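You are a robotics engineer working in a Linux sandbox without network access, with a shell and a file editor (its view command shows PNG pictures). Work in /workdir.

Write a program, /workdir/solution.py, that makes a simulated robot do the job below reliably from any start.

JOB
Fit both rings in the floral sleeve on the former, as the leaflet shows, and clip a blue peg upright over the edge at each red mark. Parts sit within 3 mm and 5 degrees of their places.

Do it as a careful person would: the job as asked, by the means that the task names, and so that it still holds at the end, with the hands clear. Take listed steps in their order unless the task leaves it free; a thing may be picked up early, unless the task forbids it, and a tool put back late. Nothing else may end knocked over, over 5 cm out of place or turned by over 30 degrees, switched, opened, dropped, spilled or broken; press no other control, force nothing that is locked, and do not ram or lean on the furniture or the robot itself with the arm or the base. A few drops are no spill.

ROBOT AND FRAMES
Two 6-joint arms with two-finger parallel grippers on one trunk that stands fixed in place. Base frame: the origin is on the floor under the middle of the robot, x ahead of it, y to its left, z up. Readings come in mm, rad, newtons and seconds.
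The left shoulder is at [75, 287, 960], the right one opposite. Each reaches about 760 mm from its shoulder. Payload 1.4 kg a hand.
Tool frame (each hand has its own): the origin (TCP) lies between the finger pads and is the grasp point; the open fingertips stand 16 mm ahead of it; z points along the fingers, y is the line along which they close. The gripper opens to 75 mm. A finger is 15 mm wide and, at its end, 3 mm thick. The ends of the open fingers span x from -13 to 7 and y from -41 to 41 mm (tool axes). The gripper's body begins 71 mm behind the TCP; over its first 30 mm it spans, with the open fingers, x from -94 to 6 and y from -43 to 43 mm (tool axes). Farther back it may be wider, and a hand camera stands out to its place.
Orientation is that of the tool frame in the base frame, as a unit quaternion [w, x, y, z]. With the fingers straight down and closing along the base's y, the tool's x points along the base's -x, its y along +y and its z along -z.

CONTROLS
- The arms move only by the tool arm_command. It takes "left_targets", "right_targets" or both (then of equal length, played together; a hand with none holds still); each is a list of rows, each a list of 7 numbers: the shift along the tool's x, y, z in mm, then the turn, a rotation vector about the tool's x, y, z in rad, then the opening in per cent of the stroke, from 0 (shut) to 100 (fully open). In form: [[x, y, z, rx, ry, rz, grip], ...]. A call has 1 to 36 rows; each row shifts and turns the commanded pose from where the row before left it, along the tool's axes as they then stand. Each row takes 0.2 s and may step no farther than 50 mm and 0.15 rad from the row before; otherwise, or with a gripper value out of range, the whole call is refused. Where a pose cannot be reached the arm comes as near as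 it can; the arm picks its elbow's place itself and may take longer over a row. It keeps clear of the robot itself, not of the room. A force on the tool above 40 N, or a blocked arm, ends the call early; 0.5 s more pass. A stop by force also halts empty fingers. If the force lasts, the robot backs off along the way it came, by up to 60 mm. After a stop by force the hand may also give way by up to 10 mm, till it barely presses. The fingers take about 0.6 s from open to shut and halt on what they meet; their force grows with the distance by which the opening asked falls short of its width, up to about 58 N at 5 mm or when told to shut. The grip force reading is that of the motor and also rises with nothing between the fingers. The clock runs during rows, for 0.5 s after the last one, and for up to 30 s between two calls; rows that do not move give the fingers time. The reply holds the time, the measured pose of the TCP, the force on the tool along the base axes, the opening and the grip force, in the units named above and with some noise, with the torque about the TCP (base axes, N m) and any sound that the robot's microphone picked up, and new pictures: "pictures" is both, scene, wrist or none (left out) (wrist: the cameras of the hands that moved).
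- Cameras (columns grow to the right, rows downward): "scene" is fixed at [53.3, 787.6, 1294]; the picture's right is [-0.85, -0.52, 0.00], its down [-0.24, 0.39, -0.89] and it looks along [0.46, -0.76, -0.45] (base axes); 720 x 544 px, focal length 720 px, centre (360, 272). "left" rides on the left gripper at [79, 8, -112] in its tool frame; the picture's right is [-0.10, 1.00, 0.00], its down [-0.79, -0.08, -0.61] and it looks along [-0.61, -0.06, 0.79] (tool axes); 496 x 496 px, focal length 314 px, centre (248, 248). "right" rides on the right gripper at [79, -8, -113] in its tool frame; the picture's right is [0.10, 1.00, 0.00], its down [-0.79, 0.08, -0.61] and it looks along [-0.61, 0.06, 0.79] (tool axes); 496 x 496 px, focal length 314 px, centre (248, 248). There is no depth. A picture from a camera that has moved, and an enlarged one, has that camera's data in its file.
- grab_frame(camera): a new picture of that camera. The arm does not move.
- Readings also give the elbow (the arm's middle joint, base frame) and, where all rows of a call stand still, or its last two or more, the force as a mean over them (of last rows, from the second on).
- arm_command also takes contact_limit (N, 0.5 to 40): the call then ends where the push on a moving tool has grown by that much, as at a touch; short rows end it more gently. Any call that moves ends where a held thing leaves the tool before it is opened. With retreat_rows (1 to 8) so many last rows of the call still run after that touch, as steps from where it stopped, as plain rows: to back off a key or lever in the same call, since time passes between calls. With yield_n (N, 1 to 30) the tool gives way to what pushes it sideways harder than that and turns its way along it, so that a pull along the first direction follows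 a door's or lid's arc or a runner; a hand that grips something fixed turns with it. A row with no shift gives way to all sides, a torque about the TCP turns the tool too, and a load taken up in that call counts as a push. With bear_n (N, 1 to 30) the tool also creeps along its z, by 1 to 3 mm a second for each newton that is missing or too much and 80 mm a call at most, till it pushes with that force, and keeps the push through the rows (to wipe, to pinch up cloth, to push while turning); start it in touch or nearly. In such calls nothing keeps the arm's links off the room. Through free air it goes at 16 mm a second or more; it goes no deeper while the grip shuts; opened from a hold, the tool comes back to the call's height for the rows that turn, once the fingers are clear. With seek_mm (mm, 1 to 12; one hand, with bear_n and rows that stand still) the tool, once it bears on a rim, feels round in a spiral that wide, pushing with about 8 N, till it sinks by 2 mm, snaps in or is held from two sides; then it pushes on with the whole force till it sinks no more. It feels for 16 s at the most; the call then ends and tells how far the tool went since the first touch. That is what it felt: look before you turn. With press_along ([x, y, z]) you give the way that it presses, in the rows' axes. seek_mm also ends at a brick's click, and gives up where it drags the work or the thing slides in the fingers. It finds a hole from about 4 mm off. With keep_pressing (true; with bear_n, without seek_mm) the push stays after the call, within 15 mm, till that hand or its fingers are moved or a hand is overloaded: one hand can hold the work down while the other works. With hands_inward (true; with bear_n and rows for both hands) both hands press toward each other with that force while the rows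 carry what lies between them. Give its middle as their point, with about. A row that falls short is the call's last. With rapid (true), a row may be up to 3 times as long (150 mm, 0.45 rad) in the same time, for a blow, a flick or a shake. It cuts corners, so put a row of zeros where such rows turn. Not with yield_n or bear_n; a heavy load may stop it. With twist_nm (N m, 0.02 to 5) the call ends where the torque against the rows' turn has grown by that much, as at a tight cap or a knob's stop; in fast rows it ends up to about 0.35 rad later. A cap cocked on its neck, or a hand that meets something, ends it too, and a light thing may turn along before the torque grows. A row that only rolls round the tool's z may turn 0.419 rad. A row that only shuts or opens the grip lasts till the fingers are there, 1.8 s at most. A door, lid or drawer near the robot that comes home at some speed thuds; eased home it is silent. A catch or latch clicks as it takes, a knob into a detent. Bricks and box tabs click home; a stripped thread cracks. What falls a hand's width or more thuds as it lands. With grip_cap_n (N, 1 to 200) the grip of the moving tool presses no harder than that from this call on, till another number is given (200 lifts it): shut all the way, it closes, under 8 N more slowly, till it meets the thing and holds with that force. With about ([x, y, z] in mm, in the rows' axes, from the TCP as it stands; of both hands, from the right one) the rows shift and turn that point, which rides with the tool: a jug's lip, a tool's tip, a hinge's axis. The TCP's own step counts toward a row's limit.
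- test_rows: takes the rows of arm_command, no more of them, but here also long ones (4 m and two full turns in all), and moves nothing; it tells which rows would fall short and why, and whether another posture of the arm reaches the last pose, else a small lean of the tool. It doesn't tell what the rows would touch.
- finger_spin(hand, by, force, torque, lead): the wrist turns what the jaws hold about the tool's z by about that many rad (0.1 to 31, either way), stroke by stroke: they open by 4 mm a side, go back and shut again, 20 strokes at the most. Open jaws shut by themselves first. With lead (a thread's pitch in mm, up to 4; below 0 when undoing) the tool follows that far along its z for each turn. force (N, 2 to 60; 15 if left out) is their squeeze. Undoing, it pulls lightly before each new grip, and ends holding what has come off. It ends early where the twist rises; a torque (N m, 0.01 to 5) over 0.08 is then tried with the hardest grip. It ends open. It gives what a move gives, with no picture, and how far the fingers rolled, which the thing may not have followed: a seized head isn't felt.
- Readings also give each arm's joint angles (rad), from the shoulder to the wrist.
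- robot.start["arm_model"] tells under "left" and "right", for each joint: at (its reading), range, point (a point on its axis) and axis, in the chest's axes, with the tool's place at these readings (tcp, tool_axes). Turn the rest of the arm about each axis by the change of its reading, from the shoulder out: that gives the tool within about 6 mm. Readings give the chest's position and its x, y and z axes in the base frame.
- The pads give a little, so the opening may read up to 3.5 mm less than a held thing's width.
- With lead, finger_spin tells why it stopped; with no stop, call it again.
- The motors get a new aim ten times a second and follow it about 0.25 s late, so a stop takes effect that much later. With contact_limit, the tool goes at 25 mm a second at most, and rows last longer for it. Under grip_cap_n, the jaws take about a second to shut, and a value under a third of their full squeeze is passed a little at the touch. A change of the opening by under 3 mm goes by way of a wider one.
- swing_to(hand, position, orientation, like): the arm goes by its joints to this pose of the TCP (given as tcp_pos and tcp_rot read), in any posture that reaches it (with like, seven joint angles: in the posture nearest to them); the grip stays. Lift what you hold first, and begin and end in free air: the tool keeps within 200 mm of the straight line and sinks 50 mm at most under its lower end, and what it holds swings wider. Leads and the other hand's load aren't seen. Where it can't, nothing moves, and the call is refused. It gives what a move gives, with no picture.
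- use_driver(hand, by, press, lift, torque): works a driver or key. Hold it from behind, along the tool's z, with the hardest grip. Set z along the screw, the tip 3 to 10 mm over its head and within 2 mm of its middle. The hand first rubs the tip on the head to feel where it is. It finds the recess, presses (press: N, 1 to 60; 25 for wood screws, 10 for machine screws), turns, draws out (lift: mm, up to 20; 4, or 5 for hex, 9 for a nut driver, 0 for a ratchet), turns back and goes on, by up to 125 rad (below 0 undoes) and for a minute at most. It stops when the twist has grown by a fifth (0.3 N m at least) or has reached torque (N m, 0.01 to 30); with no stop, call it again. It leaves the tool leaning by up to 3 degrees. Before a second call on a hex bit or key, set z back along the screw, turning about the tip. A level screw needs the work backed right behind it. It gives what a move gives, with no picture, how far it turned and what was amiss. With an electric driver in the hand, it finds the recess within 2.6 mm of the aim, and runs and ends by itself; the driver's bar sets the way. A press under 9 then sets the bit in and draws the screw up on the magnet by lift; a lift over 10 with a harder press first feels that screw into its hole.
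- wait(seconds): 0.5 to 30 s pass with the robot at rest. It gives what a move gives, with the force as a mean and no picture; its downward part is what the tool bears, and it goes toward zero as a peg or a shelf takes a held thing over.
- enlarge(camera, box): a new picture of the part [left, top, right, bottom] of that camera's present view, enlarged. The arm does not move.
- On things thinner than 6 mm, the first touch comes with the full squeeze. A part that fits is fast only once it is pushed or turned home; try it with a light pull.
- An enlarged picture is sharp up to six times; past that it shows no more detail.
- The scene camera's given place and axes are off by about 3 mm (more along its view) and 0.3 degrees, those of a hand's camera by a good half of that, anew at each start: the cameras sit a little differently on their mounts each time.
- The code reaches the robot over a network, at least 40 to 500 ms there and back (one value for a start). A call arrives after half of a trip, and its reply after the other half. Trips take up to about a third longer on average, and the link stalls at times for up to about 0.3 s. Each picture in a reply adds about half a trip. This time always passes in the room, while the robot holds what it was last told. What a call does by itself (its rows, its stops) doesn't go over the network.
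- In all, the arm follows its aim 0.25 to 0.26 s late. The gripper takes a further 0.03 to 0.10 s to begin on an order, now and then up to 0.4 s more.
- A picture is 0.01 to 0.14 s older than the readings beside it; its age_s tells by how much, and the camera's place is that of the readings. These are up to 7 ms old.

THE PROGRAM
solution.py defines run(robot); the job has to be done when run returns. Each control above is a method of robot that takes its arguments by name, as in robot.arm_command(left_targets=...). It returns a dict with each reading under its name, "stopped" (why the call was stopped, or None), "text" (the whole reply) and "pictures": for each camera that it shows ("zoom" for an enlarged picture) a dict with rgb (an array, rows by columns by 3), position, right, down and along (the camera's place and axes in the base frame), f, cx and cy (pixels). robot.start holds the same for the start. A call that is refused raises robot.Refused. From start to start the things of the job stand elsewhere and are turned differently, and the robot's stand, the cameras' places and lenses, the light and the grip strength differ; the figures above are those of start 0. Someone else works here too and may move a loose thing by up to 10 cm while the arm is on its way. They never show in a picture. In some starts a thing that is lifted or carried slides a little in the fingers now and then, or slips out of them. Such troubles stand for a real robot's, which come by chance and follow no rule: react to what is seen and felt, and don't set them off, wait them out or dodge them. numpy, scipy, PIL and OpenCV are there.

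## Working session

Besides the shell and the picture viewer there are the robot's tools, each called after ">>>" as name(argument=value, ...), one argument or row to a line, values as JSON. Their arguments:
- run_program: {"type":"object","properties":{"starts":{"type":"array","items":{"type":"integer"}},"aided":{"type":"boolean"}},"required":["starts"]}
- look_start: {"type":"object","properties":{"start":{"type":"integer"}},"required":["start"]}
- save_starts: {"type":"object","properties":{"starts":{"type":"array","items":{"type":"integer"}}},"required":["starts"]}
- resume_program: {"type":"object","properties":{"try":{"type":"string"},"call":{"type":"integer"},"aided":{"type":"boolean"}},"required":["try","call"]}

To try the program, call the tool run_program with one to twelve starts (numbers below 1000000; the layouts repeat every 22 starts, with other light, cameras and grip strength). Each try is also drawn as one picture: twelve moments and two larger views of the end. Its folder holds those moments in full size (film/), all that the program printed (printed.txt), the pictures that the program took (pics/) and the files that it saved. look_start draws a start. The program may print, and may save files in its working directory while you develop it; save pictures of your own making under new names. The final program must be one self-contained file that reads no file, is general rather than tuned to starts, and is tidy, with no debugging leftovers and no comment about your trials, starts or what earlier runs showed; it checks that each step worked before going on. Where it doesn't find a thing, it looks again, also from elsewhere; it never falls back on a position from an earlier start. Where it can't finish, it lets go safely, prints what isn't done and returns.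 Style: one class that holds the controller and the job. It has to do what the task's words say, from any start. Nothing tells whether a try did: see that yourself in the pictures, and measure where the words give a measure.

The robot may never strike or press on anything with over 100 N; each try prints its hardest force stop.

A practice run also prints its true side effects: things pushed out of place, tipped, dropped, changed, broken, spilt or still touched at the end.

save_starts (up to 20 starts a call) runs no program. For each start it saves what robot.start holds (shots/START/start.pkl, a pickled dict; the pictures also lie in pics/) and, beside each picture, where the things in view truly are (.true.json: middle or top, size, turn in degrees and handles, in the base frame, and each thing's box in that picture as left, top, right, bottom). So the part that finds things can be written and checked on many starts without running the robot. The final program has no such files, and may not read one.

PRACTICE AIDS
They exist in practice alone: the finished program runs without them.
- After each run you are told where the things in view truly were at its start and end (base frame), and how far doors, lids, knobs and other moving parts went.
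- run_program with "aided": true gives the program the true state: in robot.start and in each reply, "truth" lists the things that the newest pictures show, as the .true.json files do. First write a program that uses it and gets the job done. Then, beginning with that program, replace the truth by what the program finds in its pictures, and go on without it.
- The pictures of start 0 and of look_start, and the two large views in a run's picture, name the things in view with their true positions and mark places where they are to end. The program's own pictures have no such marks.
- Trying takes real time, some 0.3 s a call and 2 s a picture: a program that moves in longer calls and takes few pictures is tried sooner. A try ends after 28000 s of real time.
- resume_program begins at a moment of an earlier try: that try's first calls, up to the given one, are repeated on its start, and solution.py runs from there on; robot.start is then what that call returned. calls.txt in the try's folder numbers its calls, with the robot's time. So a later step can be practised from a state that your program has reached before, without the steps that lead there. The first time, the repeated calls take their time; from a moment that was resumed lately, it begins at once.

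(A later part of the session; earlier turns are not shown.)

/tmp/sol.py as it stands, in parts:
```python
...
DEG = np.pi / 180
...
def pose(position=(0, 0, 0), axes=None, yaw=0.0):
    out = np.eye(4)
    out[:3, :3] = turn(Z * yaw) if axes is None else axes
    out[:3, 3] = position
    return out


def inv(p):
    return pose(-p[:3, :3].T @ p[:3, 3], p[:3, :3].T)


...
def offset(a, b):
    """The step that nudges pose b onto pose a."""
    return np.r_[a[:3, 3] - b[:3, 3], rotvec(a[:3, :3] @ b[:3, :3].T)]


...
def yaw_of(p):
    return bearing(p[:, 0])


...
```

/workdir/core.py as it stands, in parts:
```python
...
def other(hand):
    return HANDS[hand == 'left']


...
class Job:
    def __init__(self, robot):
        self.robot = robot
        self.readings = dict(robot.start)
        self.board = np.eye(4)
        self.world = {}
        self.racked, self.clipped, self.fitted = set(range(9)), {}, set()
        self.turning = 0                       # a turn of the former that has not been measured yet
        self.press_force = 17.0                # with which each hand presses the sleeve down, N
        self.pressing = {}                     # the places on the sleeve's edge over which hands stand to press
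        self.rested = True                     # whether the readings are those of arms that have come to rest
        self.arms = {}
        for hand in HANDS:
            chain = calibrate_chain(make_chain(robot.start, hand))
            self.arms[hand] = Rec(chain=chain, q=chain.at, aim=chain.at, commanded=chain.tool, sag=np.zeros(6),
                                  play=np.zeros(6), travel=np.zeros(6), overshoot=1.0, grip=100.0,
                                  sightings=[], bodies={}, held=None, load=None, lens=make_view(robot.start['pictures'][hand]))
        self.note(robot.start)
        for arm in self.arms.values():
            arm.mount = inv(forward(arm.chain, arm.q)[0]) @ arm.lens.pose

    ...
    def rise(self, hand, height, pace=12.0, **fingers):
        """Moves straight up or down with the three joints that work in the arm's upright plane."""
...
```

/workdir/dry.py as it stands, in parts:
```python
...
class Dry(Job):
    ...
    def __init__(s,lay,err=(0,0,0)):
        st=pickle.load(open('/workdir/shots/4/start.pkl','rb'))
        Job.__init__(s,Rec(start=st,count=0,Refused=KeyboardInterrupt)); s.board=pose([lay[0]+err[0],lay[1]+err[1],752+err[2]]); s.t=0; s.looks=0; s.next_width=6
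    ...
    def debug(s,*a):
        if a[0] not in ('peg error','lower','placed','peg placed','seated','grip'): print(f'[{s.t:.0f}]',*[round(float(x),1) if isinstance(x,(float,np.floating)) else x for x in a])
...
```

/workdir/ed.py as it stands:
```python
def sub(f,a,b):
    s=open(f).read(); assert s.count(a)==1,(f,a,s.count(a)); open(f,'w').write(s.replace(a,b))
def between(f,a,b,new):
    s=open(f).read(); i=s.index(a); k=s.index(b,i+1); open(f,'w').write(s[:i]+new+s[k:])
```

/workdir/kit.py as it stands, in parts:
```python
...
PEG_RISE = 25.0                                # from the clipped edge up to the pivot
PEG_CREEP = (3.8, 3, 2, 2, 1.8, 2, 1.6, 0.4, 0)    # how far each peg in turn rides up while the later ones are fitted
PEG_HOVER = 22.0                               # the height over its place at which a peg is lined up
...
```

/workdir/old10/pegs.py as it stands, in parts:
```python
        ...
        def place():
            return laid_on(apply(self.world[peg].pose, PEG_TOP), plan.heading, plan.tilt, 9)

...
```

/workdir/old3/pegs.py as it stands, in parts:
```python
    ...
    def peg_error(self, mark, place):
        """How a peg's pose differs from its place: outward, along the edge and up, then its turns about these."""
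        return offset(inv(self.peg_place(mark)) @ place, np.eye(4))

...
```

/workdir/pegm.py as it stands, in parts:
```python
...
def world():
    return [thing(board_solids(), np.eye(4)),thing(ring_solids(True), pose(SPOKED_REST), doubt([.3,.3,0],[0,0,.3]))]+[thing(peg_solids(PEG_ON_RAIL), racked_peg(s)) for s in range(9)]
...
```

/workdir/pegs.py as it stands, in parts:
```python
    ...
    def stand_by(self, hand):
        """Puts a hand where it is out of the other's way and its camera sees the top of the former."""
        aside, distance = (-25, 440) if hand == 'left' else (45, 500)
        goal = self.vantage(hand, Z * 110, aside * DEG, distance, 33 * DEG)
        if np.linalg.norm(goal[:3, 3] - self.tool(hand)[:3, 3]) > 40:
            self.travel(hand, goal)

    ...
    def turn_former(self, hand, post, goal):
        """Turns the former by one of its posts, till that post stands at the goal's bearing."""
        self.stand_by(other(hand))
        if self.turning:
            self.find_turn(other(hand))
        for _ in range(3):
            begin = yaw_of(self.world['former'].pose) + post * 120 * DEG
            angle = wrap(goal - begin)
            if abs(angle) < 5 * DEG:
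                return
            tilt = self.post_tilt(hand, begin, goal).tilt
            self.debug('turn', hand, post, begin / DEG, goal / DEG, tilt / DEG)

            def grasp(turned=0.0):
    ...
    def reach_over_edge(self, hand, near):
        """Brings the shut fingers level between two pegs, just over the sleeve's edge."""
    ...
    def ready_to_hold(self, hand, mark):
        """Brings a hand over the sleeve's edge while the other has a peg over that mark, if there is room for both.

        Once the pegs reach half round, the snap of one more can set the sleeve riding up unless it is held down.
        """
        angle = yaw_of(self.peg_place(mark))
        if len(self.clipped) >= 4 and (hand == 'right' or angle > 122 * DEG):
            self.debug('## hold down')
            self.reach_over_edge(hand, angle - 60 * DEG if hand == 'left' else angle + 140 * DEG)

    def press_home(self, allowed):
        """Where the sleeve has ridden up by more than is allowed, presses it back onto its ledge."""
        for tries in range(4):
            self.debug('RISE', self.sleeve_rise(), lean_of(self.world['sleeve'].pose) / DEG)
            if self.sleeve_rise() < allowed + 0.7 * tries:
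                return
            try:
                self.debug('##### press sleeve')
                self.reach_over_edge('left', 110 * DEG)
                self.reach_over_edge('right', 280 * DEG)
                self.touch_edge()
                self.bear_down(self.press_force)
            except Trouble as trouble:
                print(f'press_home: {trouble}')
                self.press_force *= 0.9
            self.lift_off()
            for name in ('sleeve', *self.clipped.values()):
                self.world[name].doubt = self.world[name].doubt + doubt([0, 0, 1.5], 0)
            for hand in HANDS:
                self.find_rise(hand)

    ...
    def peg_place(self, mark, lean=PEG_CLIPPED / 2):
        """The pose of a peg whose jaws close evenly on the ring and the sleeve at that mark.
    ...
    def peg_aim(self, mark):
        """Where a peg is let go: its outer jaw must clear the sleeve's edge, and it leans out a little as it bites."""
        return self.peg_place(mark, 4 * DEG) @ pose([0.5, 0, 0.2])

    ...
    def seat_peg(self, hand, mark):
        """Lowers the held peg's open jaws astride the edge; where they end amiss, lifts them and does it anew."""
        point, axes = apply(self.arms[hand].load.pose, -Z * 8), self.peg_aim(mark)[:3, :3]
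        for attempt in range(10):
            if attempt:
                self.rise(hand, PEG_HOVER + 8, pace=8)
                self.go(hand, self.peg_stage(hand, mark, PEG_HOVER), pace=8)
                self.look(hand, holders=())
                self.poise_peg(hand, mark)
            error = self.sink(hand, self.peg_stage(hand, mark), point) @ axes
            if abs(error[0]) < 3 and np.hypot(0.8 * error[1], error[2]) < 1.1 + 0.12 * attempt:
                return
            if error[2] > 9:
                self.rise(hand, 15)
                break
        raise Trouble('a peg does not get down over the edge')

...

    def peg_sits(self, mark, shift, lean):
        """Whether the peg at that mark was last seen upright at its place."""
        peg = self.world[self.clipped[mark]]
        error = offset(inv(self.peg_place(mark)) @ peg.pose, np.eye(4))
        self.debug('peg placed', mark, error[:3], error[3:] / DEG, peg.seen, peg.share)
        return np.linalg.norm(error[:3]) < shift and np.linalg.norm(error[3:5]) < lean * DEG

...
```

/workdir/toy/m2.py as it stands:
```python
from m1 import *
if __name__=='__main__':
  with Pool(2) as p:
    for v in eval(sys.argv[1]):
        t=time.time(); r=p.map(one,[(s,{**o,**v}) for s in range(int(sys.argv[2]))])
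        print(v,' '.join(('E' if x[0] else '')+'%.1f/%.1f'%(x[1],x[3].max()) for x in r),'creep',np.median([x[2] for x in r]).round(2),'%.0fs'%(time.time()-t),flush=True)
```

```bash
cd /workdir && mkdir -p old12 && cp *.py old12/ && cat > /tmp/e.py <<'EOF'
import sys; sys.path.insert(0,'/workdir')
from ed import *
sub('kit.py','PEG_CREEP = (3.8, 3, 2, 2, 1.8, 2, 1.6, 0.4, 0) ','PEG_CREEP = (3.7, 3.3, 2.2, 2.2, 2.2, 2.6, 2, 1, 0.4) ')
sub('core.py',"""        self.rested = True                     # whether""","""        self.trims = {}                        # by mark, how far a peg's aim is shifted from the usual
        self.rested = True                     # whether""")
sub('pegs.py',"""        return self.peg_place(mark, 4 * DEG) @ pose([0.5, 0, 0.2])""","""        return self.peg_place(mark, 4 * DEG) @ pose(self.trims[mark] + [0.7 + 0.07 * len(self.clipped), 0, 0.2])""")
sub('pegs.py',"""                self.rise(hand, 15)
                break""","""                self.trims[mark][0] = min(self.trims[mark][0] + 0.6, 1.2)
                self.rise(hand, 15)
                break""")
sub('pegs.py',"""        self.stand_by(other(hand))
        for attempt in range(3):
            if mark in self.clipped:
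""","""        self.trims.setdefault(mark, Z * 0.7 * (hand == 'left'))    # the right hand's hold tips the shade toward it
        self.stand_by(other(hand))
        for attempt in range(3):
            if mark in self.clipped:
                self.trims[mark] -= np.clip(self.peg_error(mark)[:3], -3, 3) * [0, 0.35, 0.35]
""")
sub('pegs.py',"""    def peg_sits(self, mark, shift, lean):
        \"\"\"Whether the peg at that mark was last seen upright at its place.\"\"\"
        peg = self.world[self.clipped[mark]]
        error = offset(inv(self.peg_place(mark)) @ peg.pose, np.eye(4))
        self.debug('peg placed', mark, error[:3], error[3:] / DEG, peg.seen, peg.share)
""","""    def peg_error(self, mark):
        return offset(inv(self.peg_place(mark)) @ self.world[self.clipped[mark]].pose, np.eye(4))

    def peg_sits(self, mark, shift, lean):
        \"\"\"Whether the peg at that mark was last seen upright at its place.\"\"\"
        error = self.peg_error(mark)
        self.debug('peg placed', mark, error[:3], error[3:] / DEG, self.world[self.clipped[mark]].seen, self.world[self.clipped[mark]].share)
""")
sub('pegs.py',"""        Once the pegs reach half round, the snap of one more can set the sleeve riding up unless it is held down.
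        \"\"\"
        angle = yaw_of(self.peg_place(mark))
        if len(self.clipped) >= 4 and (hand == 'right' or angle > 122 * DEG):
""","""        Unless they are held down, the snap of the second peg can tip the spoked ring, and once the pegs reach
        half round, that of one more can set the sleeve riding up.
        \"\"\"
        angle = yaw_of(self.peg_place(mark))
        if len(self.clipped) == 1 and hand == 'right':
            self.debug('## hold down')
            self.reach_over_edge(hand, angle + np.pi)
        elif len(self.clipped) >= 4 and (hand == 'right' or angle > 122 * DEG):
""")
sub('pegs.py',"allowed + 0.7 * tries:","allowed + tries:")
EOF
python3 /tmp/e.py && python3 build.py m2.py && sed -n 1,40p dry.py | head -50 && timeout 500 python3 dry.py 015 2>&1 | tail -30
```

```text
from replay import *
S=load_solution(); from sol import *
import pickle
S.FRICTION*=0
LAY=[(634,40),(684,40),(634,-10),(634,-60),(684,-60),(534,-110),(584,-110),(684,-110)]
class Dry(Job):
    checks=True
    def __init__(s,lay,err=(0,0,0)):
        st=pickle.load(open('/workdir/shots/4/start.pkl','rb'))
        Job.__init__(s,Rec(start=st,count=0,Refused=KeyboardInterrupt)); s.board=pose([lay[0]+err[0],lay[1]+err[1],752+err[2]]); s.t=0; s.looks=0; s.next_width=6
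    def survey(s):
        s.furnish(); s.world['sleeve']=thing(sleeve_solids(),pose(SLEEVE_REST))
        for h,y,hd in (('left',330,0),('right',-300,10)):
            s.swing(h,inverse(s.arms[h].chain,pose([330, y, BOARD_HEIGHT + 280], tool_axes(hd * DEG, 15 * DEG)))[0])
            s.learn(h,s.tool(h),np.zeros(3),doubt(1,1))
        s.go('left', s.vantage('left', np.array([-40, 0, 40.0]), 0, 480))
    def debug(s,*a):
        if a[0] not in ('peg error','lower','placed','peg placed','seated','grip'): print(f'[{s.t:.0f}]',*[round(float(x),1) if isinstance(x,(float,np.floating)) else x for x in a])
    def debug_settled(s,*a): pass
    def debug_sunk(s,*a): pass
    def send(s,**rows): [s.play(hand,[s.arms[hand].q]) for hand in rows]
    def play(s,hand,aims,shut=False,pause=0,opening=None):
        w=s.grabbed(hand) if shut else None
        if shut: s.arms[hand].grip=0
        if opening: s.arms[hand].grip=opening/.75
        a=s.arms[hand]; n=0
        for q in aims:
            e=offset(forward(a.chain,q)[0],forward(a.chain,a.q)[0]); n+=max(1,np.ceil(np.linalg.norm(e[3:])/0.148)); a.play=np.clip(a.play+(q-a.q)/PLAY,-1,1); a.q=a.aim=q
        s.t+=0.2*n+0.9; s.robot.count+=1
        s.readings[hand+'_grip_width']=a.grip*.75 or w or s.grabbed(hand)
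    def grabbed(s,hand):
        a=s.arms[hand]
        if a.held is not None: return s.width(hand)
        c=apply(s.tool(hand),CORNER)
        if np.hypot(*c[:2])<50: return 17.4
        d={n:gap(thing([block(c,(1,1,1))],np.eye(4)),i) for n,i in s.world.items() if isinstance(n,int)}
        if d and min(d.values())<6: return 6.0
        return 38.6 if hand=='right' else (1.8 if c[2]<50 else 0.6)
    def swing(s,hand,q): s.arms[hand].q=s.arms[hand].aim=q
    def look(s,hand,*a,**k):
[475] turn left 1 160.0 120.0 42.0
[475] NEAR left [30, 30, 30, 30, 30, 30, 30, 30, 28, 18, 16, 29, 9] attempt turn_former travel
[484] NEAR left [-4, -4, -5, -3, -3, -6, -10] run attempt turn_former
[487] NEAR left [-10, -9, -7] attempt turn_former rise
[488] ##### clip_peg left 2
[488] fetch left 2 58.0 -80.0
[488] NEAR left [29, 30, 23, 25, 26, 21, 19, 29, 30, 30, 30, 30, 30, 30, 30, 9] lift_peg straddle_peg travel
[488] ARMS left 22 lift_peg straddle_peg travel
[493] NEAR left [9, 9] lift_peg straddle_peg go
[495] NEAR left [9, 9, 10] fetch_peg lift_peg rise
[495] ARMS left 40 fetch_peg lift_peg rise
[496] ARMS left 30 clip_peg bring_peg travel
[509] ## hold down
[513] press place right 60.0 83.9 55.4 11.7
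[526] NEAR left [9, 9, 9] clip_peg release_peg rise
[530] RISE 0.0 0.0
[530] ##### clip_peg right 3
[533] fetch right 3 36.0 -85.0
[557] ## hold down
[557] ARMS left 38 ready_to_hold reach_over_edge travel
[562] press place left -90.0 63.0 39.7 10.3
[562] ARMS left 34 ready_to_hold reach_over_edge go
[569] ARMS left 33 release_peg lift_off go
[572] ARMS left 40 lift_off stand_by travel
[575] NEAR right [9, 9, 9] clip_peg release_peg rise
[579] RISE 0.0 0.0
[579] ##### press_home 1.5
[579] RISE 0.0 0.0
Done.
time 584.6000000000005 looks 111 calls 210 cpu 7.475784295999997
```

```bash
cd /workdir && timeout 500 python3 dry.py 01234567 2>&1 | grep -A12 "clip_peg left 5" | grep -E "clip_peg|hold|press place|ARMS|UNREACH|TROUBLE" | head -50
```

```text
[180] ##### clip_peg left 5
[199] ## hold down
[204] press place right 80.0 39.5 45.5 21.9
[217] NEAR left [9, 9, 9] clip_peg release_peg rise
[221] ##### clip_peg right 6
[252] NEAR right [9, 9, 9] clip_peg release_peg rise
[184] ##### clip_peg left 5
[202] ## hold down
[207] press place right 65.0 29.8 65.7 24.0
[220] NEAR left [9, 9, 9] clip_peg release_peg rise
[224] ##### clip_peg right 6
[255] NEAR right [10, 10, 12] clip_peg release_peg rise
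[180] ##### clip_peg left 5
[199] ## hold down
[204] press place right 80.0 44.8 28.8 21.9
[217] NEAR left [9, 9, 9] clip_peg release_peg rise
[221] ##### clip_peg right 6
[252] NEAR right [9, 10, 10] clip_peg release_peg rise
[182] ##### clip_peg left 5
[201] ## hold down
[206] press place right 75.0 50.7 29.0 22.7
[219] NEAR left [9, 9, 11] clip_peg release_peg rise
[223] ##### clip_peg right 6
[254] NEAR right [9, 10, 10] clip_peg release_peg rise
[180] ##### clip_peg left 5
[200] ## hold down
[204] press place right 65.0 66.6 37.7 24.0
[217] NEAR left [9, 9, 9] clip_peg release_peg rise
[221] ##### clip_peg right 6
[253] NEAR right [9, 9, 9] clip_peg release_peg rise
[181] ##### clip_peg left 5
[200] ## hold down
[205] press place right 70.0 49.6 25.4 23.1
[218] NEAR left [10, 10, 13] clip_peg release_peg rise
[222] ##### clip_peg right 6
[254] NEAR right [9, 9, 9] clip_peg release_peg rise
```

>>> run_program(
  starts=[29,37,33,46,26,28,32,34],
  aided=true,
)

```text
start 29: the program ran to its end; ended at 818 s after 531 calls; force stops 0; side effects: none; picture: runs/051_start29/film.png
truly, at the start (base frame, mm): plain ring middle [529.0, 385.0, 767.0], turned -90.0 degrees; floral sleeve middle [634.0, 230.0, 807.0], turned -90.0 degrees; spoked ring middle [629.0, -200.0, 773.0], turned -90.0 degrees; blue peg middle [462.0, -96.0, 806.0], turned 0.0 degrees; blue peg middle [462.0, -127.0, 806.0], turned 0.0 degrees; blue peg middle [462.0, -158.0, 806.0], turned 0.0 degrees; blue peg middle [462.0, -189.0, 806.0], turned 0.0 degrees; blue peg middle [462.0, -220.0, 806.0], turned 0.0 degrees; blue peg middle [462.0, -251.0, 806.0], turned 0.0 degrees; blue peg middle [462.0, -282.0, 806.0], turned 0.0 degrees; blue peg middle [462.0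, -313.0, 806.0], turned 0.0 degrees; blue peg middle [462.0, -344.0, 806.0], turned 0.0 degrees; blue peg lever middle [454.0, -220.0, 803.0], turned to 9.7 degrees (shut 0.0, open 15.0); blue peg lever middle [454.0, -189.0, 803.0], turned to 9.7 degrees (shut 0.0, open 15.0); blue peg lever middle [454.0, -251.0, 803.0], turned to 9.7 degrees (shut 0.0, open 15.0); blue peg lever middle [454.0, -158.0, 803.0], turned to 9.7 degrees (shut 0.0, open 15.0)
truly, at the end (base frame, mm): floral sleeve middle [634.0, 42.0, 831.0], turned -131.0 degrees; spoked ring middle [635.0, 41.0, 888.0], turned -91.0 degrees; blue peg middle [575.0, -10.0, 905.0], turned 103.0 degrees; blue peg middle [707.0, 13.0, 905.0], turned 71.0 degrees; blue peg middle [622.0, 118.0, 906.0], turned 137.0 degrees; blue peg middle [574.0, 91.0, 905.0], turned 62.0 degrees; blue peg middle [674.0, 108.0, 905.0], turned 23.0 degrees; blue peg middle [708.0, 67.0, 904.0], turned -48.0 degrees; blue peg middle [672.0, -27.0, 905.0], turned 169.0 degrees; blue peg middle [620.0, -36.0, 904.0], turned 116.0 degrees; blue peg middle [556.0, 41.0, 905.0], turned 98.0 degrees; blue peg lever middle [581.0, 86.0, 902.0], turned to 13.0 degrees (shut 0.0, open 15.0); blue peg lever middle [623.0, 110.0, 903.0], turned to 12.0 degrees (shut 0.0, open 15.0); blue peg lever middle [564.0, 41.0, 902.0], turned to 12.8 degrees (shut 0.0, open 15.0); blue peg lever middle [621.0, -28.0, 902.0], turned to 11.1 degrees (shut 0.0, open 15.0); blue peg lever middle [581.0, -4.0, 902.0], turned to 11.9 degrees (shut 0.0, open 15.0)
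truly, parts that move: blue peg lever turns from 0 (shut) to 15 (open) degrees: 9.7 at the start, 9.5 to 9.7 on the way, 9.5 at the end; blue peg lever turns from 0 (shut) to 15 (open) degrees: 9.7 at the start, 9.5 to 9.7 on the way, 9.5 at the end; blue peg lever turns from 0 (shut) to 15 (open) degrees: 9.7 at the start, 9.5 to 9.7 on the way, 9.5 at the end; blue peg lever turns from 0 (shut) to 15 (open) degrees: 9.7 at the start, 9.5 to 9.7 on the way, 9.5 at the end; blue peg lever turns from 0 (shut) to 15 (open) degrees: 9.7 at the start, 9.5 to 9.7 on the way, 9.5 at the end; blue peg lever turns from 0 (shut) to 15 (open) degrees: 9.7 at the start, 9.5 to 9.7 on the way, 9.5 at the end; blue peg lever turns from 0 (shut) to 15 (open) degrees: 9.7 at the start, 9.5 to 9.7 on the way, 9.5 at the end; blue peg lever turns from 0 (shut) to 15 (open) degrees: 9.7 at the start, 9.5 to 9.7 on the way, 9.5 at the end
Done.

start 37: the program ran to its end; ended at 741 s after 505 calls; force stops 0; side effects: none; picture: runs/051_start37/film.png
truly, at the start (base frame, mm): plain ring middle [529.0, 335.0, 767.0], turned -90.0 degrees; floral sleeve middle [634.0, 180.0, 807.0], turned -90.0 degrees; spoked ring middle [629.0, -250.0, 773.0], turned -90.0 degrees; blue peg middle [462.0, -146.0, 806.0], turned 0.0 degrees; blue peg middle [462.0, -177.0, 806.0], turned 0.0 degrees; blue peg middle [462.0, -208.0, 806.0], turned 0.0 degrees; blue peg middle [462.0, -239.0, 806.0], turned 0.0 degrees; blue peg middle [462.0, -270.0, 806.0], turned 0.0 degrees; blue peg middle [462.0, -301.0, 806.0], turned 0.0 degrees; blue peg middle [462.0, -332.0, 806.0], turned 0.0 degrees; blue peg middle [462.0, -363.0, 806.0], turned 0.0 degrees; blue peg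 middle [462.0, -394.0, 806.0], turned 0.0 degrees; blue peg lever middle [454.0, -394.0, 803.0], turned to 9.7 degrees (shut 0.0, open 15.0); blue peg lever middle [454.0, -363.0, 803.0], turned to 9.7 degrees (shut 0.0, open 15.0); blue peg lever middle [454.0, -332.0, 803.0], turned to 9.7 degrees (shut 0.0, open 15.0); blue peg lever middle [454.0, -301.0, 803.0], turned to 9.7 degrees (shut 0.0, open 15.0)
truly, at the end (base frame, mm): floral sleeve middle [635.0, -8.0, 830.0], turned -131.0 degrees; spoked ring middle [635.0, -9.0, 888.0], turned -91.0 degrees; blue peg middle [575.0, -60.0, 906.0], turned -35.0 degrees; blue peg middle [707.0, -37.0, 904.0], turned 61.0 degrees; blue peg middle [622.0, 68.0, 907.0], turned 166.0 degrees; blue peg middle [575.0, 42.0, 904.0], turned 60.0 degrees; blue peg middle [674.0, 58.0, 906.0], turned 82.0 degrees; blue peg middle [708.0, 17.0, 905.0], turned 75.0 degrees; blue peg middle [673.0, -76.0, 904.0], turned 27.0 degrees; blue peg middle [621.0, -86.0, 905.0], turned 2.0 degrees; blue peg middle [556.0, -10.0, 905.0], turned -79.0 degrees; blue peg lever middle [581.0, 37.0, 902.0], turned to 13.4 degrees (shut 0.0, open 15.0); blue peg lever middle [623.0, 60.0, 904.0], turned to 12.1 degrees (shut 0.0, open 15.0); blue peg lever middle [564.0, -10.0, 903.0], turned to 12.7 degrees (shut 0.0, open 15.0); blue peg lever middle [623.0, -78.0, 902.0], turned to 10.4 degrees (shut 0.0, open 15.0); blue peg lever middle [581.0, -55.0, 903.0], turned to 11.2 degrees (shut 0.0, open 15.0)
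truly, parts that move: blue peg lever turns from 0 (shut) to 15 (open) degrees: 9.7 at the start, 9.6 to 9.7 on the way, 9.6 at the end; blue peg lever turns from 0 (shut) to 15 (open) degrees: 9.7 at the start, 9.6 to 9.7 on the way, 9.6 at the end; blue peg lever turns from 0 (shut) to 15 (open) degrees: 9.7 at the start, 9.6 to 9.7 on the way, 9.6 at the end; blue peg lever turns from 0 (shut) to 15 (open) degrees: 9.7 at the start, 9.6 to 9.7 on the way, 9.6 at the end; blue peg lever turns from 0 (shut) to 15 (open) degrees: 9.7 at the start, 9.5 to 9.7 on the way, 9.5 at the end; blue peg lever turns from 0 (shut) to 15 (open) degrees: 9.7 at the start, 9.5 to 9.7 on the way, 9.5 at the end; blue peg lever turns from 0 (shut) to 15 (open) degrees: 9.7 at the start, 9.5 to 9.7 on the way, 9.5 at the end; blue peg lever turns from 0 (shut) to 15 (open) degrees: 9.7 at the start, 9.5 to 9.7 on the way, 9.5 at the end
Done.

start 33: the program ran to its end; ended at 752 s after 488 calls; force stops 0; side effects: none; picture: runs/051_start33/film.png
truly, at the start (base frame, mm): plain ring middle [579.0, 385.0, 767.0], turned -90.0 degrees; floral sleeve middle [684.0, 230.0, 807.0], turned -90.0 degrees; spoked ring middle [679.0, -200.0, 773.0], turned -90.0 degrees; blue peg middle [512.0, -96.0, 806.0], turned 0.0 degrees; blue peg middle [512.0, -127.0, 806.0], turned 0.0 degrees; blue peg middle [512.0, -158.0, 806.0], turned 0.0 degrees; blue peg middle [512.0, -189.0, 806.0], turned 0.0 degrees; blue peg middle [512.0, -220.0, 806.0], turned 0.0 degrees; blue peg middle [512.0, -251.0, 806.0], turned 0.0 degrees; blue peg middle [512.0, -282.0, 806.0], turned 0.0 degrees; blue peg middle [512.0, -313.0, 806.0], turned 0.0 degrees; blue peg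 middle [512.0, -344.0, 806.0], turned 0.0 degrees; blue peg lever middle [504.0, -344.0, 803.0], turned to 9.7 degrees (shut 0.0, open 15.0); blue peg lever middle [504.0, -313.0, 803.0], turned to 9.7 degrees (shut 0.0, open 15.0); blue peg lever middle [504.0, -282.0, 803.0], turned to 9.7 degrees (shut 0.0, open 15.0); blue peg lever middle [504.0, -96.0, 803.0], turned to 9.7 degrees (shut 0.0, open 15.0)
truly, at the end (base frame, mm): plain ring middle [684.0, 41.0, 776.0], turned -150.0 degrees; floral sleeve middle [684.0, 41.0, 831.0], turned -127.0 degrees; spoked ring middle [684.0, 41.0, 888.0], turned -91.0 degrees; blue peg middle [624.0, -9.0, 905.0], turned 129.0 degrees; blue peg middle [757.0, 12.0, 905.0], turned 75.0 degrees; blue peg middle [671.0, 118.0, 906.0], turned 111.0 degrees; blue peg middle [624.0, 91.0, 905.0], turned 69.0 degrees; blue peg middle [724.0, 108.0, 905.0], turned 1.0 degrees; blue peg middle [758.0, 67.0, 906.0], turned -62.0 degrees; blue peg middle [722.0, -28.0, 906.0], turned 162.0 degrees; blue peg middle [670.0, -36.0, 905.0], turned 150.0 degrees; blue peg middle [606.0, 40.0, 905.0], turned 99.0 degrees; blue peg lever middle [630.0, 86.0, 902.0], turned to 12.9 degrees (shut 0.0, open 15.0); blue peg lever middle [672.0, 110.0, 903.0], turned to 12.5 degrees (shut 0.0, open 15.0); blue peg lever middle [614.0, 40.0, 902.0], turned to 12.4 degrees (shut 0.0, open 15.0); blue peg lever middle [720.0, 102.0, 903.0], turned to 12.3 degrees (shut 0.0, open 15.0)
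truly, parts that move: blue peg lever turns from 0 (shut) to 15 (open) degrees: 9.7 at the start, 9.5 to 9.7 on the way, 9.5 at the end; blue peg lever turns from 0 (shut) to 15 (open) degrees: 9.7 at the start, 9.5 to 9.7 on the way, 9.5 at the end; blue peg lever turns from 0 (shut) to 15 (open) degrees: 9.7 at the start, 9.5 to 9.7 on the way, 9.5 at the end; blue peg lever turns from 0 (shut) to 15 (open) degrees: 9.7 at the start, 9.5 to 9.7 on the way, 9.5 at the end; blue peg lever turns from 0 (shut) to 15 (open) degrees: 9.7 at the start, 9.5 to 9.7 on the way, 9.5 at the end; blue peg lever turns from 0 (shut) to 15 (open) degrees: 9.7 at the start, 9.5 to 9.7 on the way, 9.5 at the end; blue peg lever turns from 0 (shut) to 15 (open) degrees: 9.7 at the start, 9.6 to 9.7 on the way, 9.6 at the end; blue peg lever turns from 0 (shut) to 15 (open) degrees: 9.7 at the start, 9.6 to 9.7 on the way, 9.6 at the end
Done.

start 46: the program ran to its end; ended at 900 s after 492 calls; force stops 0; side effects: none; picture: runs/051_start46/film.png
truly, at the start (base frame, mm): plain ring middle [529.0, 335.0, 767.0], turned -90.0 degrees; floral sleeve middle [634.0, 180.0, 807.0], turned -90.0 degrees; spoked ring middle [629.0, -250.0, 773.0], turned -90.0 degrees; blue peg middle [462.0, -146.0, 806.0], turned 0.0 degrees; blue peg middle [462.0, -177.0, 806.0], turned 0.0 degrees; blue peg middle [462.0, -208.0, 806.0], turned 0.0 degrees; blue peg middle [462.0, -239.0, 806.0], turned 0.0 degrees; blue peg middle [462.0, -270.0, 806.0], turned 0.0 degrees; blue peg middle [462.0, -301.0, 806.0], turned 0.0 degrees; blue peg middle [462.0, -363.0, 806.0], turned 0.0 degrees; blue peg middle [462.0, -394.0, 806.0], turned 0.0 degrees; blue peg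 lever middle [454.0, -394.0, 803.0], turned to 9.7 degrees (shut 0.0, open 15.0); blue peg lever middle [454.0, -363.0, 803.0], turned to 9.7 degrees (shut 0.0, open 15.0); blue peg lever middle [454.0, -332.0, 803.0], turned to 9.7 degrees (shut 0.0, open 15.0); blue peg lever middle [454.0, -301.0, 803.0], turned to 9.7 degrees (shut 0.0, open 15.0); blue peg lever middle [454.0, -270.0, 803.0], turned to 9.7 degrees (shut 0.0, open 15.0)
truly, at the end (base frame, mm): floral sleeve middle [634.0, -8.0, 831.0], turned -131.0 degrees; spoked ring middle [635.0, -9.0, 888.0], turned -91.0 degrees; blue peg middle [574.0, -58.0, 905.0], turned 131.0 degrees; blue peg middle [707.0, -38.0, 903.0], turned 72.0 degrees; blue peg middle [622.0, 68.0, 906.0], turned 123.0 degrees; blue peg middle [575.0, 42.0, 905.0], turned 64.0 degrees; blue peg middle [674.0, 58.0, 905.0], turned 17.0 degrees; blue peg middle [708.0, 17.0, 907.0], turned -54.0 degrees; blue peg middle [673.0, -77.0, 905.0], turned 46.0 degrees; blue peg middle [620.0, -85.0, 905.0], turned 156.0 degrees; blue peg middle [556.0, -8.0, 906.0], turned 109.0 degrees; blue peg lever middle [581.0, 37.0, 903.0], turned to 13.0 degrees (shut 0.0, open 15.0); blue peg lever middle [624.0, 60.0, 904.0], turned to 12.4 degrees (shut 0.0, open 15.0); blue peg lever middle [564.0, -8.0, 903.0], turned to 12.1 degrees (shut 0.0, open 15.0); blue peg lever middle [621.0, -78.0, 902.0], turned to 10.2 degrees (shut 0.0, open 15.0); blue peg lever middle [580.0, -53.0, 902.0], turned to 11.2 degrees (shut 0.0, open 15.0)
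truly, parts that move: blue peg lever turns from 0 (shut) to 15 (open) degrees: 9.7 at the start, 9.5 to 9.7 on the way, 9.5 at the end; blue peg lever turns from 0 (shut) to 15 (open) degrees: 9.7 at the start, 9.5 to 9.7 on the way, 9.5 at the end; blue peg lever turns from 0 (shut) to 15 (open) degrees: 9.7 at the start, 9.5 to 9.7 on the way, 9.5 at the end; blue peg lever turns from 0 (shut) to 15 (open) degrees: 9.7 at the start, 9.5 to 9.7 on the way, 9.5 at the end; blue peg lever turns from 0 (shut) to 15 (open) degrees: 9.7 at the start, 9.6 to 9.7 on the way, 9.6 at the end; blue peg lever turns from 0 (shut) to 15 (open) degrees: 9.7 at the start, 9.6 to 9.7 on the way, 9.6 at the end; blue peg lever turns from 0 (shut) to 15 (open) degrees: 9.7 at the start, 9.6 to 9.7 on the way, 9.6 at the end; blue peg lever turns from 0 (shut) to 15 (open) degrees: 9.7 at the start, 9.5 to 9.7 on the way, 9.5 at the end
Done.

start 26: the program ran to its end; ended at 824 s after 597 calls; force stops 0; side effects: none; picture: runs/051_start26/film.png
truly, at the start (base frame, mm): plain ring middle [529.0, 285.0, 767.0], turned -90.0 degrees; floral sleeve middle [634.0, 130.0, 807.0], turned -90.0 degrees; spoked ring middle [629.0, -300.0, 773.0], turned -90.0 degrees; blue peg middle [462.0, -196.0, 806.0], turned 0.0 degrees; blue peg middle [462.0, -227.0, 806.0], turned 0.0 degrees; blue peg middle [462.0, -258.0, 806.0], turned 0.0 degrees; blue peg middle [462.0, -289.0, 806.0], turned 0.0 degrees; blue peg middle [462.0, -320.0, 806.0], turned 0.0 degrees; blue peg middle [462.0, -382.0, 806.0], turned 0.0 degrees; blue peg middle [462.0, -413.0, 806.0], turned 0.0 degrees; blue peg middle [462.0, -444.0, 806.0], turned 0.0 degrees; blue peg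 lever middle [454.0, -444.0, 803.0], turned to 9.7 degrees (shut 0.0, open 15.0); blue peg lever middle [454.0, -413.0, 803.0], turned to 9.7 degrees (shut 0.0, open 15.0); blue peg lever middle [454.0, -382.0, 803.0], turned to 9.7 degrees (shut 0.0, open 15.0); blue peg lever middle [454.0, -351.0, 803.0], turned to 9.7 degrees (shut 0.0, open 15.0); blue peg lever middle [454.0, -196.0, 803.0], turned to 9.7 degrees (shut 0.0, open 15.0)
truly, at the end (base frame, mm): plain ring middle [634.0, -59.0, 775.0], turned -146.0 degrees; floral sleeve middle [634.0, -58.0, 831.0], turned -131.0 degrees; spoked ring middle [634.0, -59.0, 888.0], turned -91.0 degrees; blue peg middle [574.0, -108.0, 904.0], turned 116.0 degrees; blue peg middle [707.0, -87.0, 906.0], turned 69.0 degrees; blue peg middle [621.0, 18.0, 906.0], turned 42.0 degrees; blue peg middle [574.0, -9.0, 905.0], turned 64.0 degrees; blue peg middle [674.0, 8.0, 907.0], turned -5.0 degrees; blue peg middle [708.0, -32.0, 907.0], turned -52.0 degrees; blue peg middle [673.0, -127.0, 906.0], turned 168.0 degrees; blue peg middle [619.0, -135.0, 906.0], turned 120.0 degrees; blue peg middle [556.0, -58.0, 907.0], turned 106.0 degrees; blue peg lever middle [580.0, -14.0, 903.0], turned to 12.3 degrees (shut 0.0, open 15.0); blue peg lever middle [622.0, 10.0, 903.0], turned to 12.1 degrees (shut 0.0, open 15.0); blue peg lever middle [564.0, -58.0, 904.0], turned to 11.1 degrees (shut 0.0, open 15.0); blue peg lever middle [621.0, -128.0, 903.0], turned to 10.0 degrees (shut 0.0, open 15.0)
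truly, parts that move: blue peg lever turns from 0 (shut) to 15 (open) degrees: 9.7 at the start, 9.6 to 9.7 on the way, 9.6 at the end; blue peg lever turns from 0 (shut) to 15 (open) degrees: 9.7 at the start, 9.6 to 9.7 on the way, 9.6 at the end; blue peg lever turns from 0 (shut) to 15 (open) degrees: 9.7 at the start, 9.5 to 9.7 on the way, 9.5 at the end; blue peg lever turns from 0 (shut) to 15 (open) degrees: 9.7 at the start, 9.5 to 9.7 on the way, 9.5 at the end; blue peg lever turns from 0 (shut) to 15 (open) degrees: 9.7 at the start, 9.5 to 9.7 on the way, 9.5 at the end; blue peg lever turns from 0 (shut) to 15 (open) degrees: 9.7 at the start, 9.5 to 9.7 on the way, 9.5 at the end; blue peg lever turns from 0 (shut) to 15 (open) degrees: 9.7 at the start, 9.5 to 9.7 on the way, 9.5 at the end; blue peg lever turns from 0 (shut) to 15 (open) degrees: 9.7 at the start, 9.5 to 9.7 on the way, 9.5 at the end
fit_plain_ring: an arm was stopped: stopped in row 8 (left hand): the held thing left the tool; the commanded pose is now the measured one
Done.

start 28: the program ran to its end; ended at 859 s after 487 calls; force stops 0; side effects: none; picture: runs/051_start28/film.png
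truly, at the start (base frame, mm): plain ring middle [529.0, 285.0, 767.0], turned -90.0 degrees; floral sleeve middle [634.0, 130.0, 807.0], turned -90.0 degrees; spoked ring middle [629.0, -300.0, 773.0], turned -90.0 degrees; blue peg middle [462.0, -196.0, 806.0], turned 0.0 degrees; blue peg middle [462.0, -227.0, 806.0], turned 0.0 degrees; blue peg middle [462.0, -258.0, 806.0], turned 0.0 degrees; blue peg middle [462.0, -289.0, 806.0], turned 0.0 degrees; blue peg middle [462.0, -382.0, 806.0], turned 0.0 degrees; blue peg middle [462.0, -413.0, 806.0], turned 0.0 degrees; blue peg middle [462.0, -444.0, 806.0], turned 0.0 degrees; blue peg lever middle [454.0, -444.0, 803.0], turned to 9.7 degrees (shut 0.0, open 15.0); blue peg lever middle [454.0, -413.0, 803.0], turned to 9.7 degrees (shut 0.0, open 15.0); blue peg lever middle [454.0, -382.0, 803.0], turned to 9.7 degrees (shut 0.0, open 15.0); blue peg lever middle [454.0, -351.0, 803.0], turned to 9.7 degrees (shut 0.0, open 15.0); blue peg lever middle [454.0, -320.0, 803.0], turned to 9.7 degrees (shut 0.0, open 15.0); blue peg lever middle [454.0, -196.0, 803.0], turned to 9.7 degrees (shut 0.0, open 15.0)
truly, at the end (base frame, mm): plain ring middle [634.0, -60.0, 775.0], turned -143.0 degrees; floral sleeve middle [634.0, -59.0, 832.0], turned -130.0 degrees; spoked ring middle [635.0, -60.0, 889.0], turned -90.0 degrees; blue peg middle [576.0, -111.0, 906.0], turned -89.0 degrees; blue peg middle [708.0, -86.0, 905.0], turned 82.0 degrees; blue peg middle [622.0, 17.0, 905.0], turned 166.0 degrees; blue peg middle [575.0, -10.0, 905.0], turned 109.0 degrees; blue peg middle [675.0, 8.0, 907.0], turned 160.0 degrees; blue peg middle [708.0, -33.0, 906.0], turned 157.0 degrees; blue peg middle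 [674.0, -127.0, 905.0], turned 68.0 degrees; blue peg middle [622.0, -136.0, 907.0], turned -26.0 degrees; blue peg middle [557.0, -61.0, 907.0], turned -117.0 degrees; blue peg lever middle [581.0, -15.0, 903.0], turned to 13.4 degrees (shut 0.0, open 15.0); blue peg lever middle [623.0, 9.0, 903.0], turned to 12.9 degrees (shut 0.0, open 15.0); blue peg lever middle [565.0, -61.0, 904.0], turned to 12.1 degrees (shut 0.0, open 15.0); blue peg lever middle [582.0, -106.0, 903.0], turned to 11.5 degrees (shut 0.0, open 15.0)
truly, parts that move: blue peg lever turns from 0 (shut) to 15 (open) degrees: 9.7 at the start, 9.5 to 9.7 on the way, 9.5 at the end; blue peg lever turns from 0 (shut) to 15 (open) degrees: 9.7 at the start, 9.5 to 9.7 on the way, 9.5 at the end; blue peg lever turns from 0 (shut) to 15 (open) degrees: 9.7 at the start, 9.5 to 9.7 on the way, 9.5 at the end; blue peg lever turns from 0 (shut) to 15 (open) degrees: 9.7 at the start, 9.5 to 9.7 on the way, 9.5 at the end; blue peg lever turns from 0 (shut) to 15 (open) degrees: 9.7 at the start, 9.5 to 9.7 on the way, 9.5 at the end; blue peg lever turns from 0 (shut) to 15 (open) degrees: 9.7 at the start, 9.5 to 9.7 on the way, 9.5 at the end; blue peg lever turns from 0 (shut) to 15 (open) degrees: 9.7 at the start, 9.5 to 9.7 on the way, 9.5 at the end; blue peg lever turns from 0 (shut) to 15 (open) degrees: 9.7 at the start, 9.5 to 9.7 on the way, 9.5 at the end
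Not done: the peg at mark 2 sits amiss.

start 32: the program ran to its end; ended at 823 s after 620 calls; force stops 0; side effects: none; picture: runs/051_start32/film.png
truly, at the start (base frame, mm): plain ring middle [429.0, 235.0, 767.0], turned -90.0 degrees; floral sleeve middle [534.0, 80.0, 807.0], turned -90.0 degrees; spoked ring middle [529.0, -350.0, 773.0], turned -90.0 degrees; blue peg middle [362.0, -246.0, 806.0], turned 0.0 degrees; blue peg middle [362.0, -277.0, 806.0], turned 0.0 degrees; blue peg middle [362.0, -308.0, 806.0], turned 0.0 degrees; blue peg middle [362.0, -339.0, 806.0], turned 0.0 degrees; blue peg middle [362.0, -370.0, 806.0], turned 0.0 degrees; blue peg middle [362.0, -401.0, 806.0], turned 0.0 degrees; blue peg middle [362.0, -432.0, 806.0], turned 0.0 degrees; blue peg middle [362.0, -463.0, 806.0], turned 0.0 degrees; blue peg middle [362.0, -494.0, 806.0], turned 0.0 degrees; blue peg lever middle [354.0, -277.0, 803.0], turned to 9.7 degrees (shut 0.0, open 15.0); blue peg lever middle [354.0, -246.0, 803.0], turned to 9.7 degrees (shut 0.0, open 15.0); blue peg lever middle [354.0, -308.0, 803.0], turned to 9.7 degrees (shut 0.0, open 15.0); blue peg lever middle [354.0, -339.0, 803.0], turned to 9.7 degrees (shut 0.0, open 15.0)
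truly, at the end (base frame, mm): floral sleeve middle [534.0, -108.0, 830.0], turned -130.0 degrees; spoked ring middle [534.0, -109.0, 888.0], turned -90.0 degrees; blue peg middle [474.0, -159.0, 906.0], turned 93.0 degrees; blue peg middle [606.0, -137.0, 905.0], turned 28.0 degrees; blue peg middle [522.0, -32.0, 905.0], turned 57.0 degrees; blue peg middle [475.0, -58.0, 906.0], turned 53.0 degrees; blue peg middle [574.0, -42.0, 906.0], turned -3.0 degrees; blue peg middle [607.0, -84.0, 907.0], turned -33.0 degrees; blue peg middle [573.0, -177.0, 906.0], turned -33.0 degrees; blue peg middle [519.0, -186.0, 911.0], turned 57.0 degrees; blue peg middle [456.0, -108.0, 907.0], turned 8.0 degrees; blue peg lever middle [481.0, -63.0, 904.0], turned to 12.4 degrees (shut 0.0, open 15.0); blue peg lever middle [524.0, -40.0, 902.0], turned to 12.4 degrees (shut 0.0, open 15.0); blue peg lever middle [520.0, -178.0, 908.0], turned to 8.7 degrees (shut 0.0, open 15.0); blue peg lever middle [480.0, -154.0, 903.0], turned to 11.5 degrees (shut 0.0, open 15.0); blue peg lever middle [463.0, -108.0, 904.0], turned to 12.0 degrees (shut 0.0, open 15.0)
truly, parts that move: blue peg lever turns from 0 (shut) to 15 (open) degrees: 9.7 at the start, 9.6 to 9.7 on the way, 9.6 at the end; blue peg lever turns from 0 (shut) to 15 (open) degrees: 9.7 at the start, 9.5 to 9.7 on the way, 9.5 at the end; blue peg lever turns from 0 (shut) to 15 (open) degrees: 9.7 at the start, 9.6 to 9.7 on the way, 9.6 at the end; blue peg lever turns from 0 (shut) to 15 (open) degrees: 9.7 at the start, 9.6 to 9.7 on the way, 9.6 at the end; blue peg lever turns from 0 (shut) to 15 (open) degrees: 9.6 at the start, 9.6 to 9.6 on the way, 9.6 at the end; blue peg lever turns from 0 (shut) to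 15 (open) degrees: 9.6 at the start, 9.6 to 9.6 on the way, 9.6 at the end; blue peg lever turns from 0 (shut) to 15 (open) degrees: 9.6 at the start, 9.6 to 9.6 on the way, 9.6 at the end; blue peg lever turns from 0 (shut) to 15 (open) degrees: 9.6 at the start, 9.6 to 9.6 on the way, 9.6 at the end
clip_peg: the spoked ring has left its seat
Not done: the peg at mark 7 sits amiss.

start 34: the program ran to its end; ended at 796 s after 586 calls; force stops 0; side effects: none; picture: runs/051_start34/film.png
truly, at the start (base frame, mm): plain ring middle [579.0, 385.0, 767.0], turned -90.0 degrees; floral sleeve middle [684.0, 230.0, 807.0], turned -90.0 degrees; spoked ring middle [679.0, -200.0, 773.0], turned -90.0 degrees; blue peg middle [512.0, -96.0, 806.0], turned 0.0 degrees; blue peg middle [512.0, -127.0, 806.0], turned 0.0 degrees; blue peg middle [512.0, -158.0, 806.0], turned 0.0 degrees; blue peg middle [512.0, -189.0, 806.0], turned 0.0 degrees; blue peg middle [512.0, -220.0, 806.0], turned 0.0 degrees; blue peg middle [512.0, -251.0, 806.0], turned 0.0 degrees; blue peg middle [512.0, -282.0, 806.0], turned 0.0 degrees; blue peg middle [512.0, -344.0, 806.0], turned 0.0 degrees; blue peg lever middle [504.0, -96.0, 803.0], turned to 9.7 degrees (shut 0.0, open 15.0); blue peg lever middle [504.0, -344.0, 803.0], turned to 9.7 degrees (shut 0.0, open 15.0); blue peg lever middle [504.0, -313.0, 803.0], turned to 9.7 degrees (shut 0.0, open 15.0); blue peg lever middle [504.0, -127.0, 803.0], turned to 9.7 degrees (shut 0.0, open 15.0); blue peg lever middle [504.0, -282.0, 803.0], turned to 9.7 degrees (shut 0.0, open 15.0)
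truly, at the end (base frame, mm): plain ring middle [684.0, 41.0, 776.0], turned -149.0 degrees; floral sleeve middle [684.0, 42.0, 831.0], turned -130.0 degrees; spoked ring middle [684.0, 41.0, 888.0], turned -90.0 degrees; blue peg middle [625.0, -9.0, 906.0], turned 113.0 degrees; blue peg middle [757.0, 12.0, 905.0], turned 69.0 degrees; blue peg middle [671.0, 118.0, 907.0], turned 79.0 degrees; blue peg middle [624.0, 91.0, 904.0], turned 63.0 degrees; blue peg middle [725.0, 108.0, 905.0], turned 1.0 degrees; blue peg middle [758.0, 67.0, 906.0], turned -43.0 degrees; blue peg middle [722.0, -27.0, 906.0], turned -161.0 degrees; blue peg middle [669.0, -36.0, 907.0], turned 144.0 degrees; blue peg middle [606.0, 40.0, 906.0], turned 93.0 degrees; blue peg lever middle [630.0, 86.0, 902.0], turned to 12.7 degrees (shut 0.0, open 15.0); blue peg lever middle [673.0, 110.0, 905.0], turned to 11.4 degrees (shut 0.0, open 15.0); blue peg lever middle [614.0, 40.0, 904.0], turned to 11.4 degrees (shut 0.0, open 15.0); blue peg lever middle [721.0, 101.0, 902.0], turned to 12.1 degrees (shut 0.0, open 15.0)
truly, parts that move: blue peg lever turns from 0 (shut) to 15 (open) degrees: 9.7 at the start, 9.5 to 9.7 on the way, 9.5 at the end; blue peg lever turns from 0 (shut) to 15 (open) degrees: 9.7 at the start, 9.5 to 9.7 on the way, 9.5 at the end; blue peg lever turns from 0 (shut) to 15 (open) degrees: 9.7 at the start, 9.5 to 9.7 on the way, 9.5 at the end; blue peg lever turns from 0 (shut) to 15 (open) degrees: 9.7 at the start, 9.5 to 9.7 on the way, 9.5 at the end; blue peg lever turns from 0 (shut) to 15 (open) degrees: 9.7 at the start, 9.5 to 9.7 on the way, 9.5 at the end; blue peg lever turns from 0 (shut) to 15 (open) degrees: 9.7 at the start, 9.5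 to 9.7 on the way, 9.5 at the end; blue peg lever turns from 0 (shut) to 15 (open) degrees: 9.7 at the start, 9.5 to 9.7 on the way, 9.5 at the end; blue peg lever turns from 0 (shut) to 15 (open) degrees: 9.7 at the start, 9.5 to 9.7 on the way, 9.5 at the end
Done.
```

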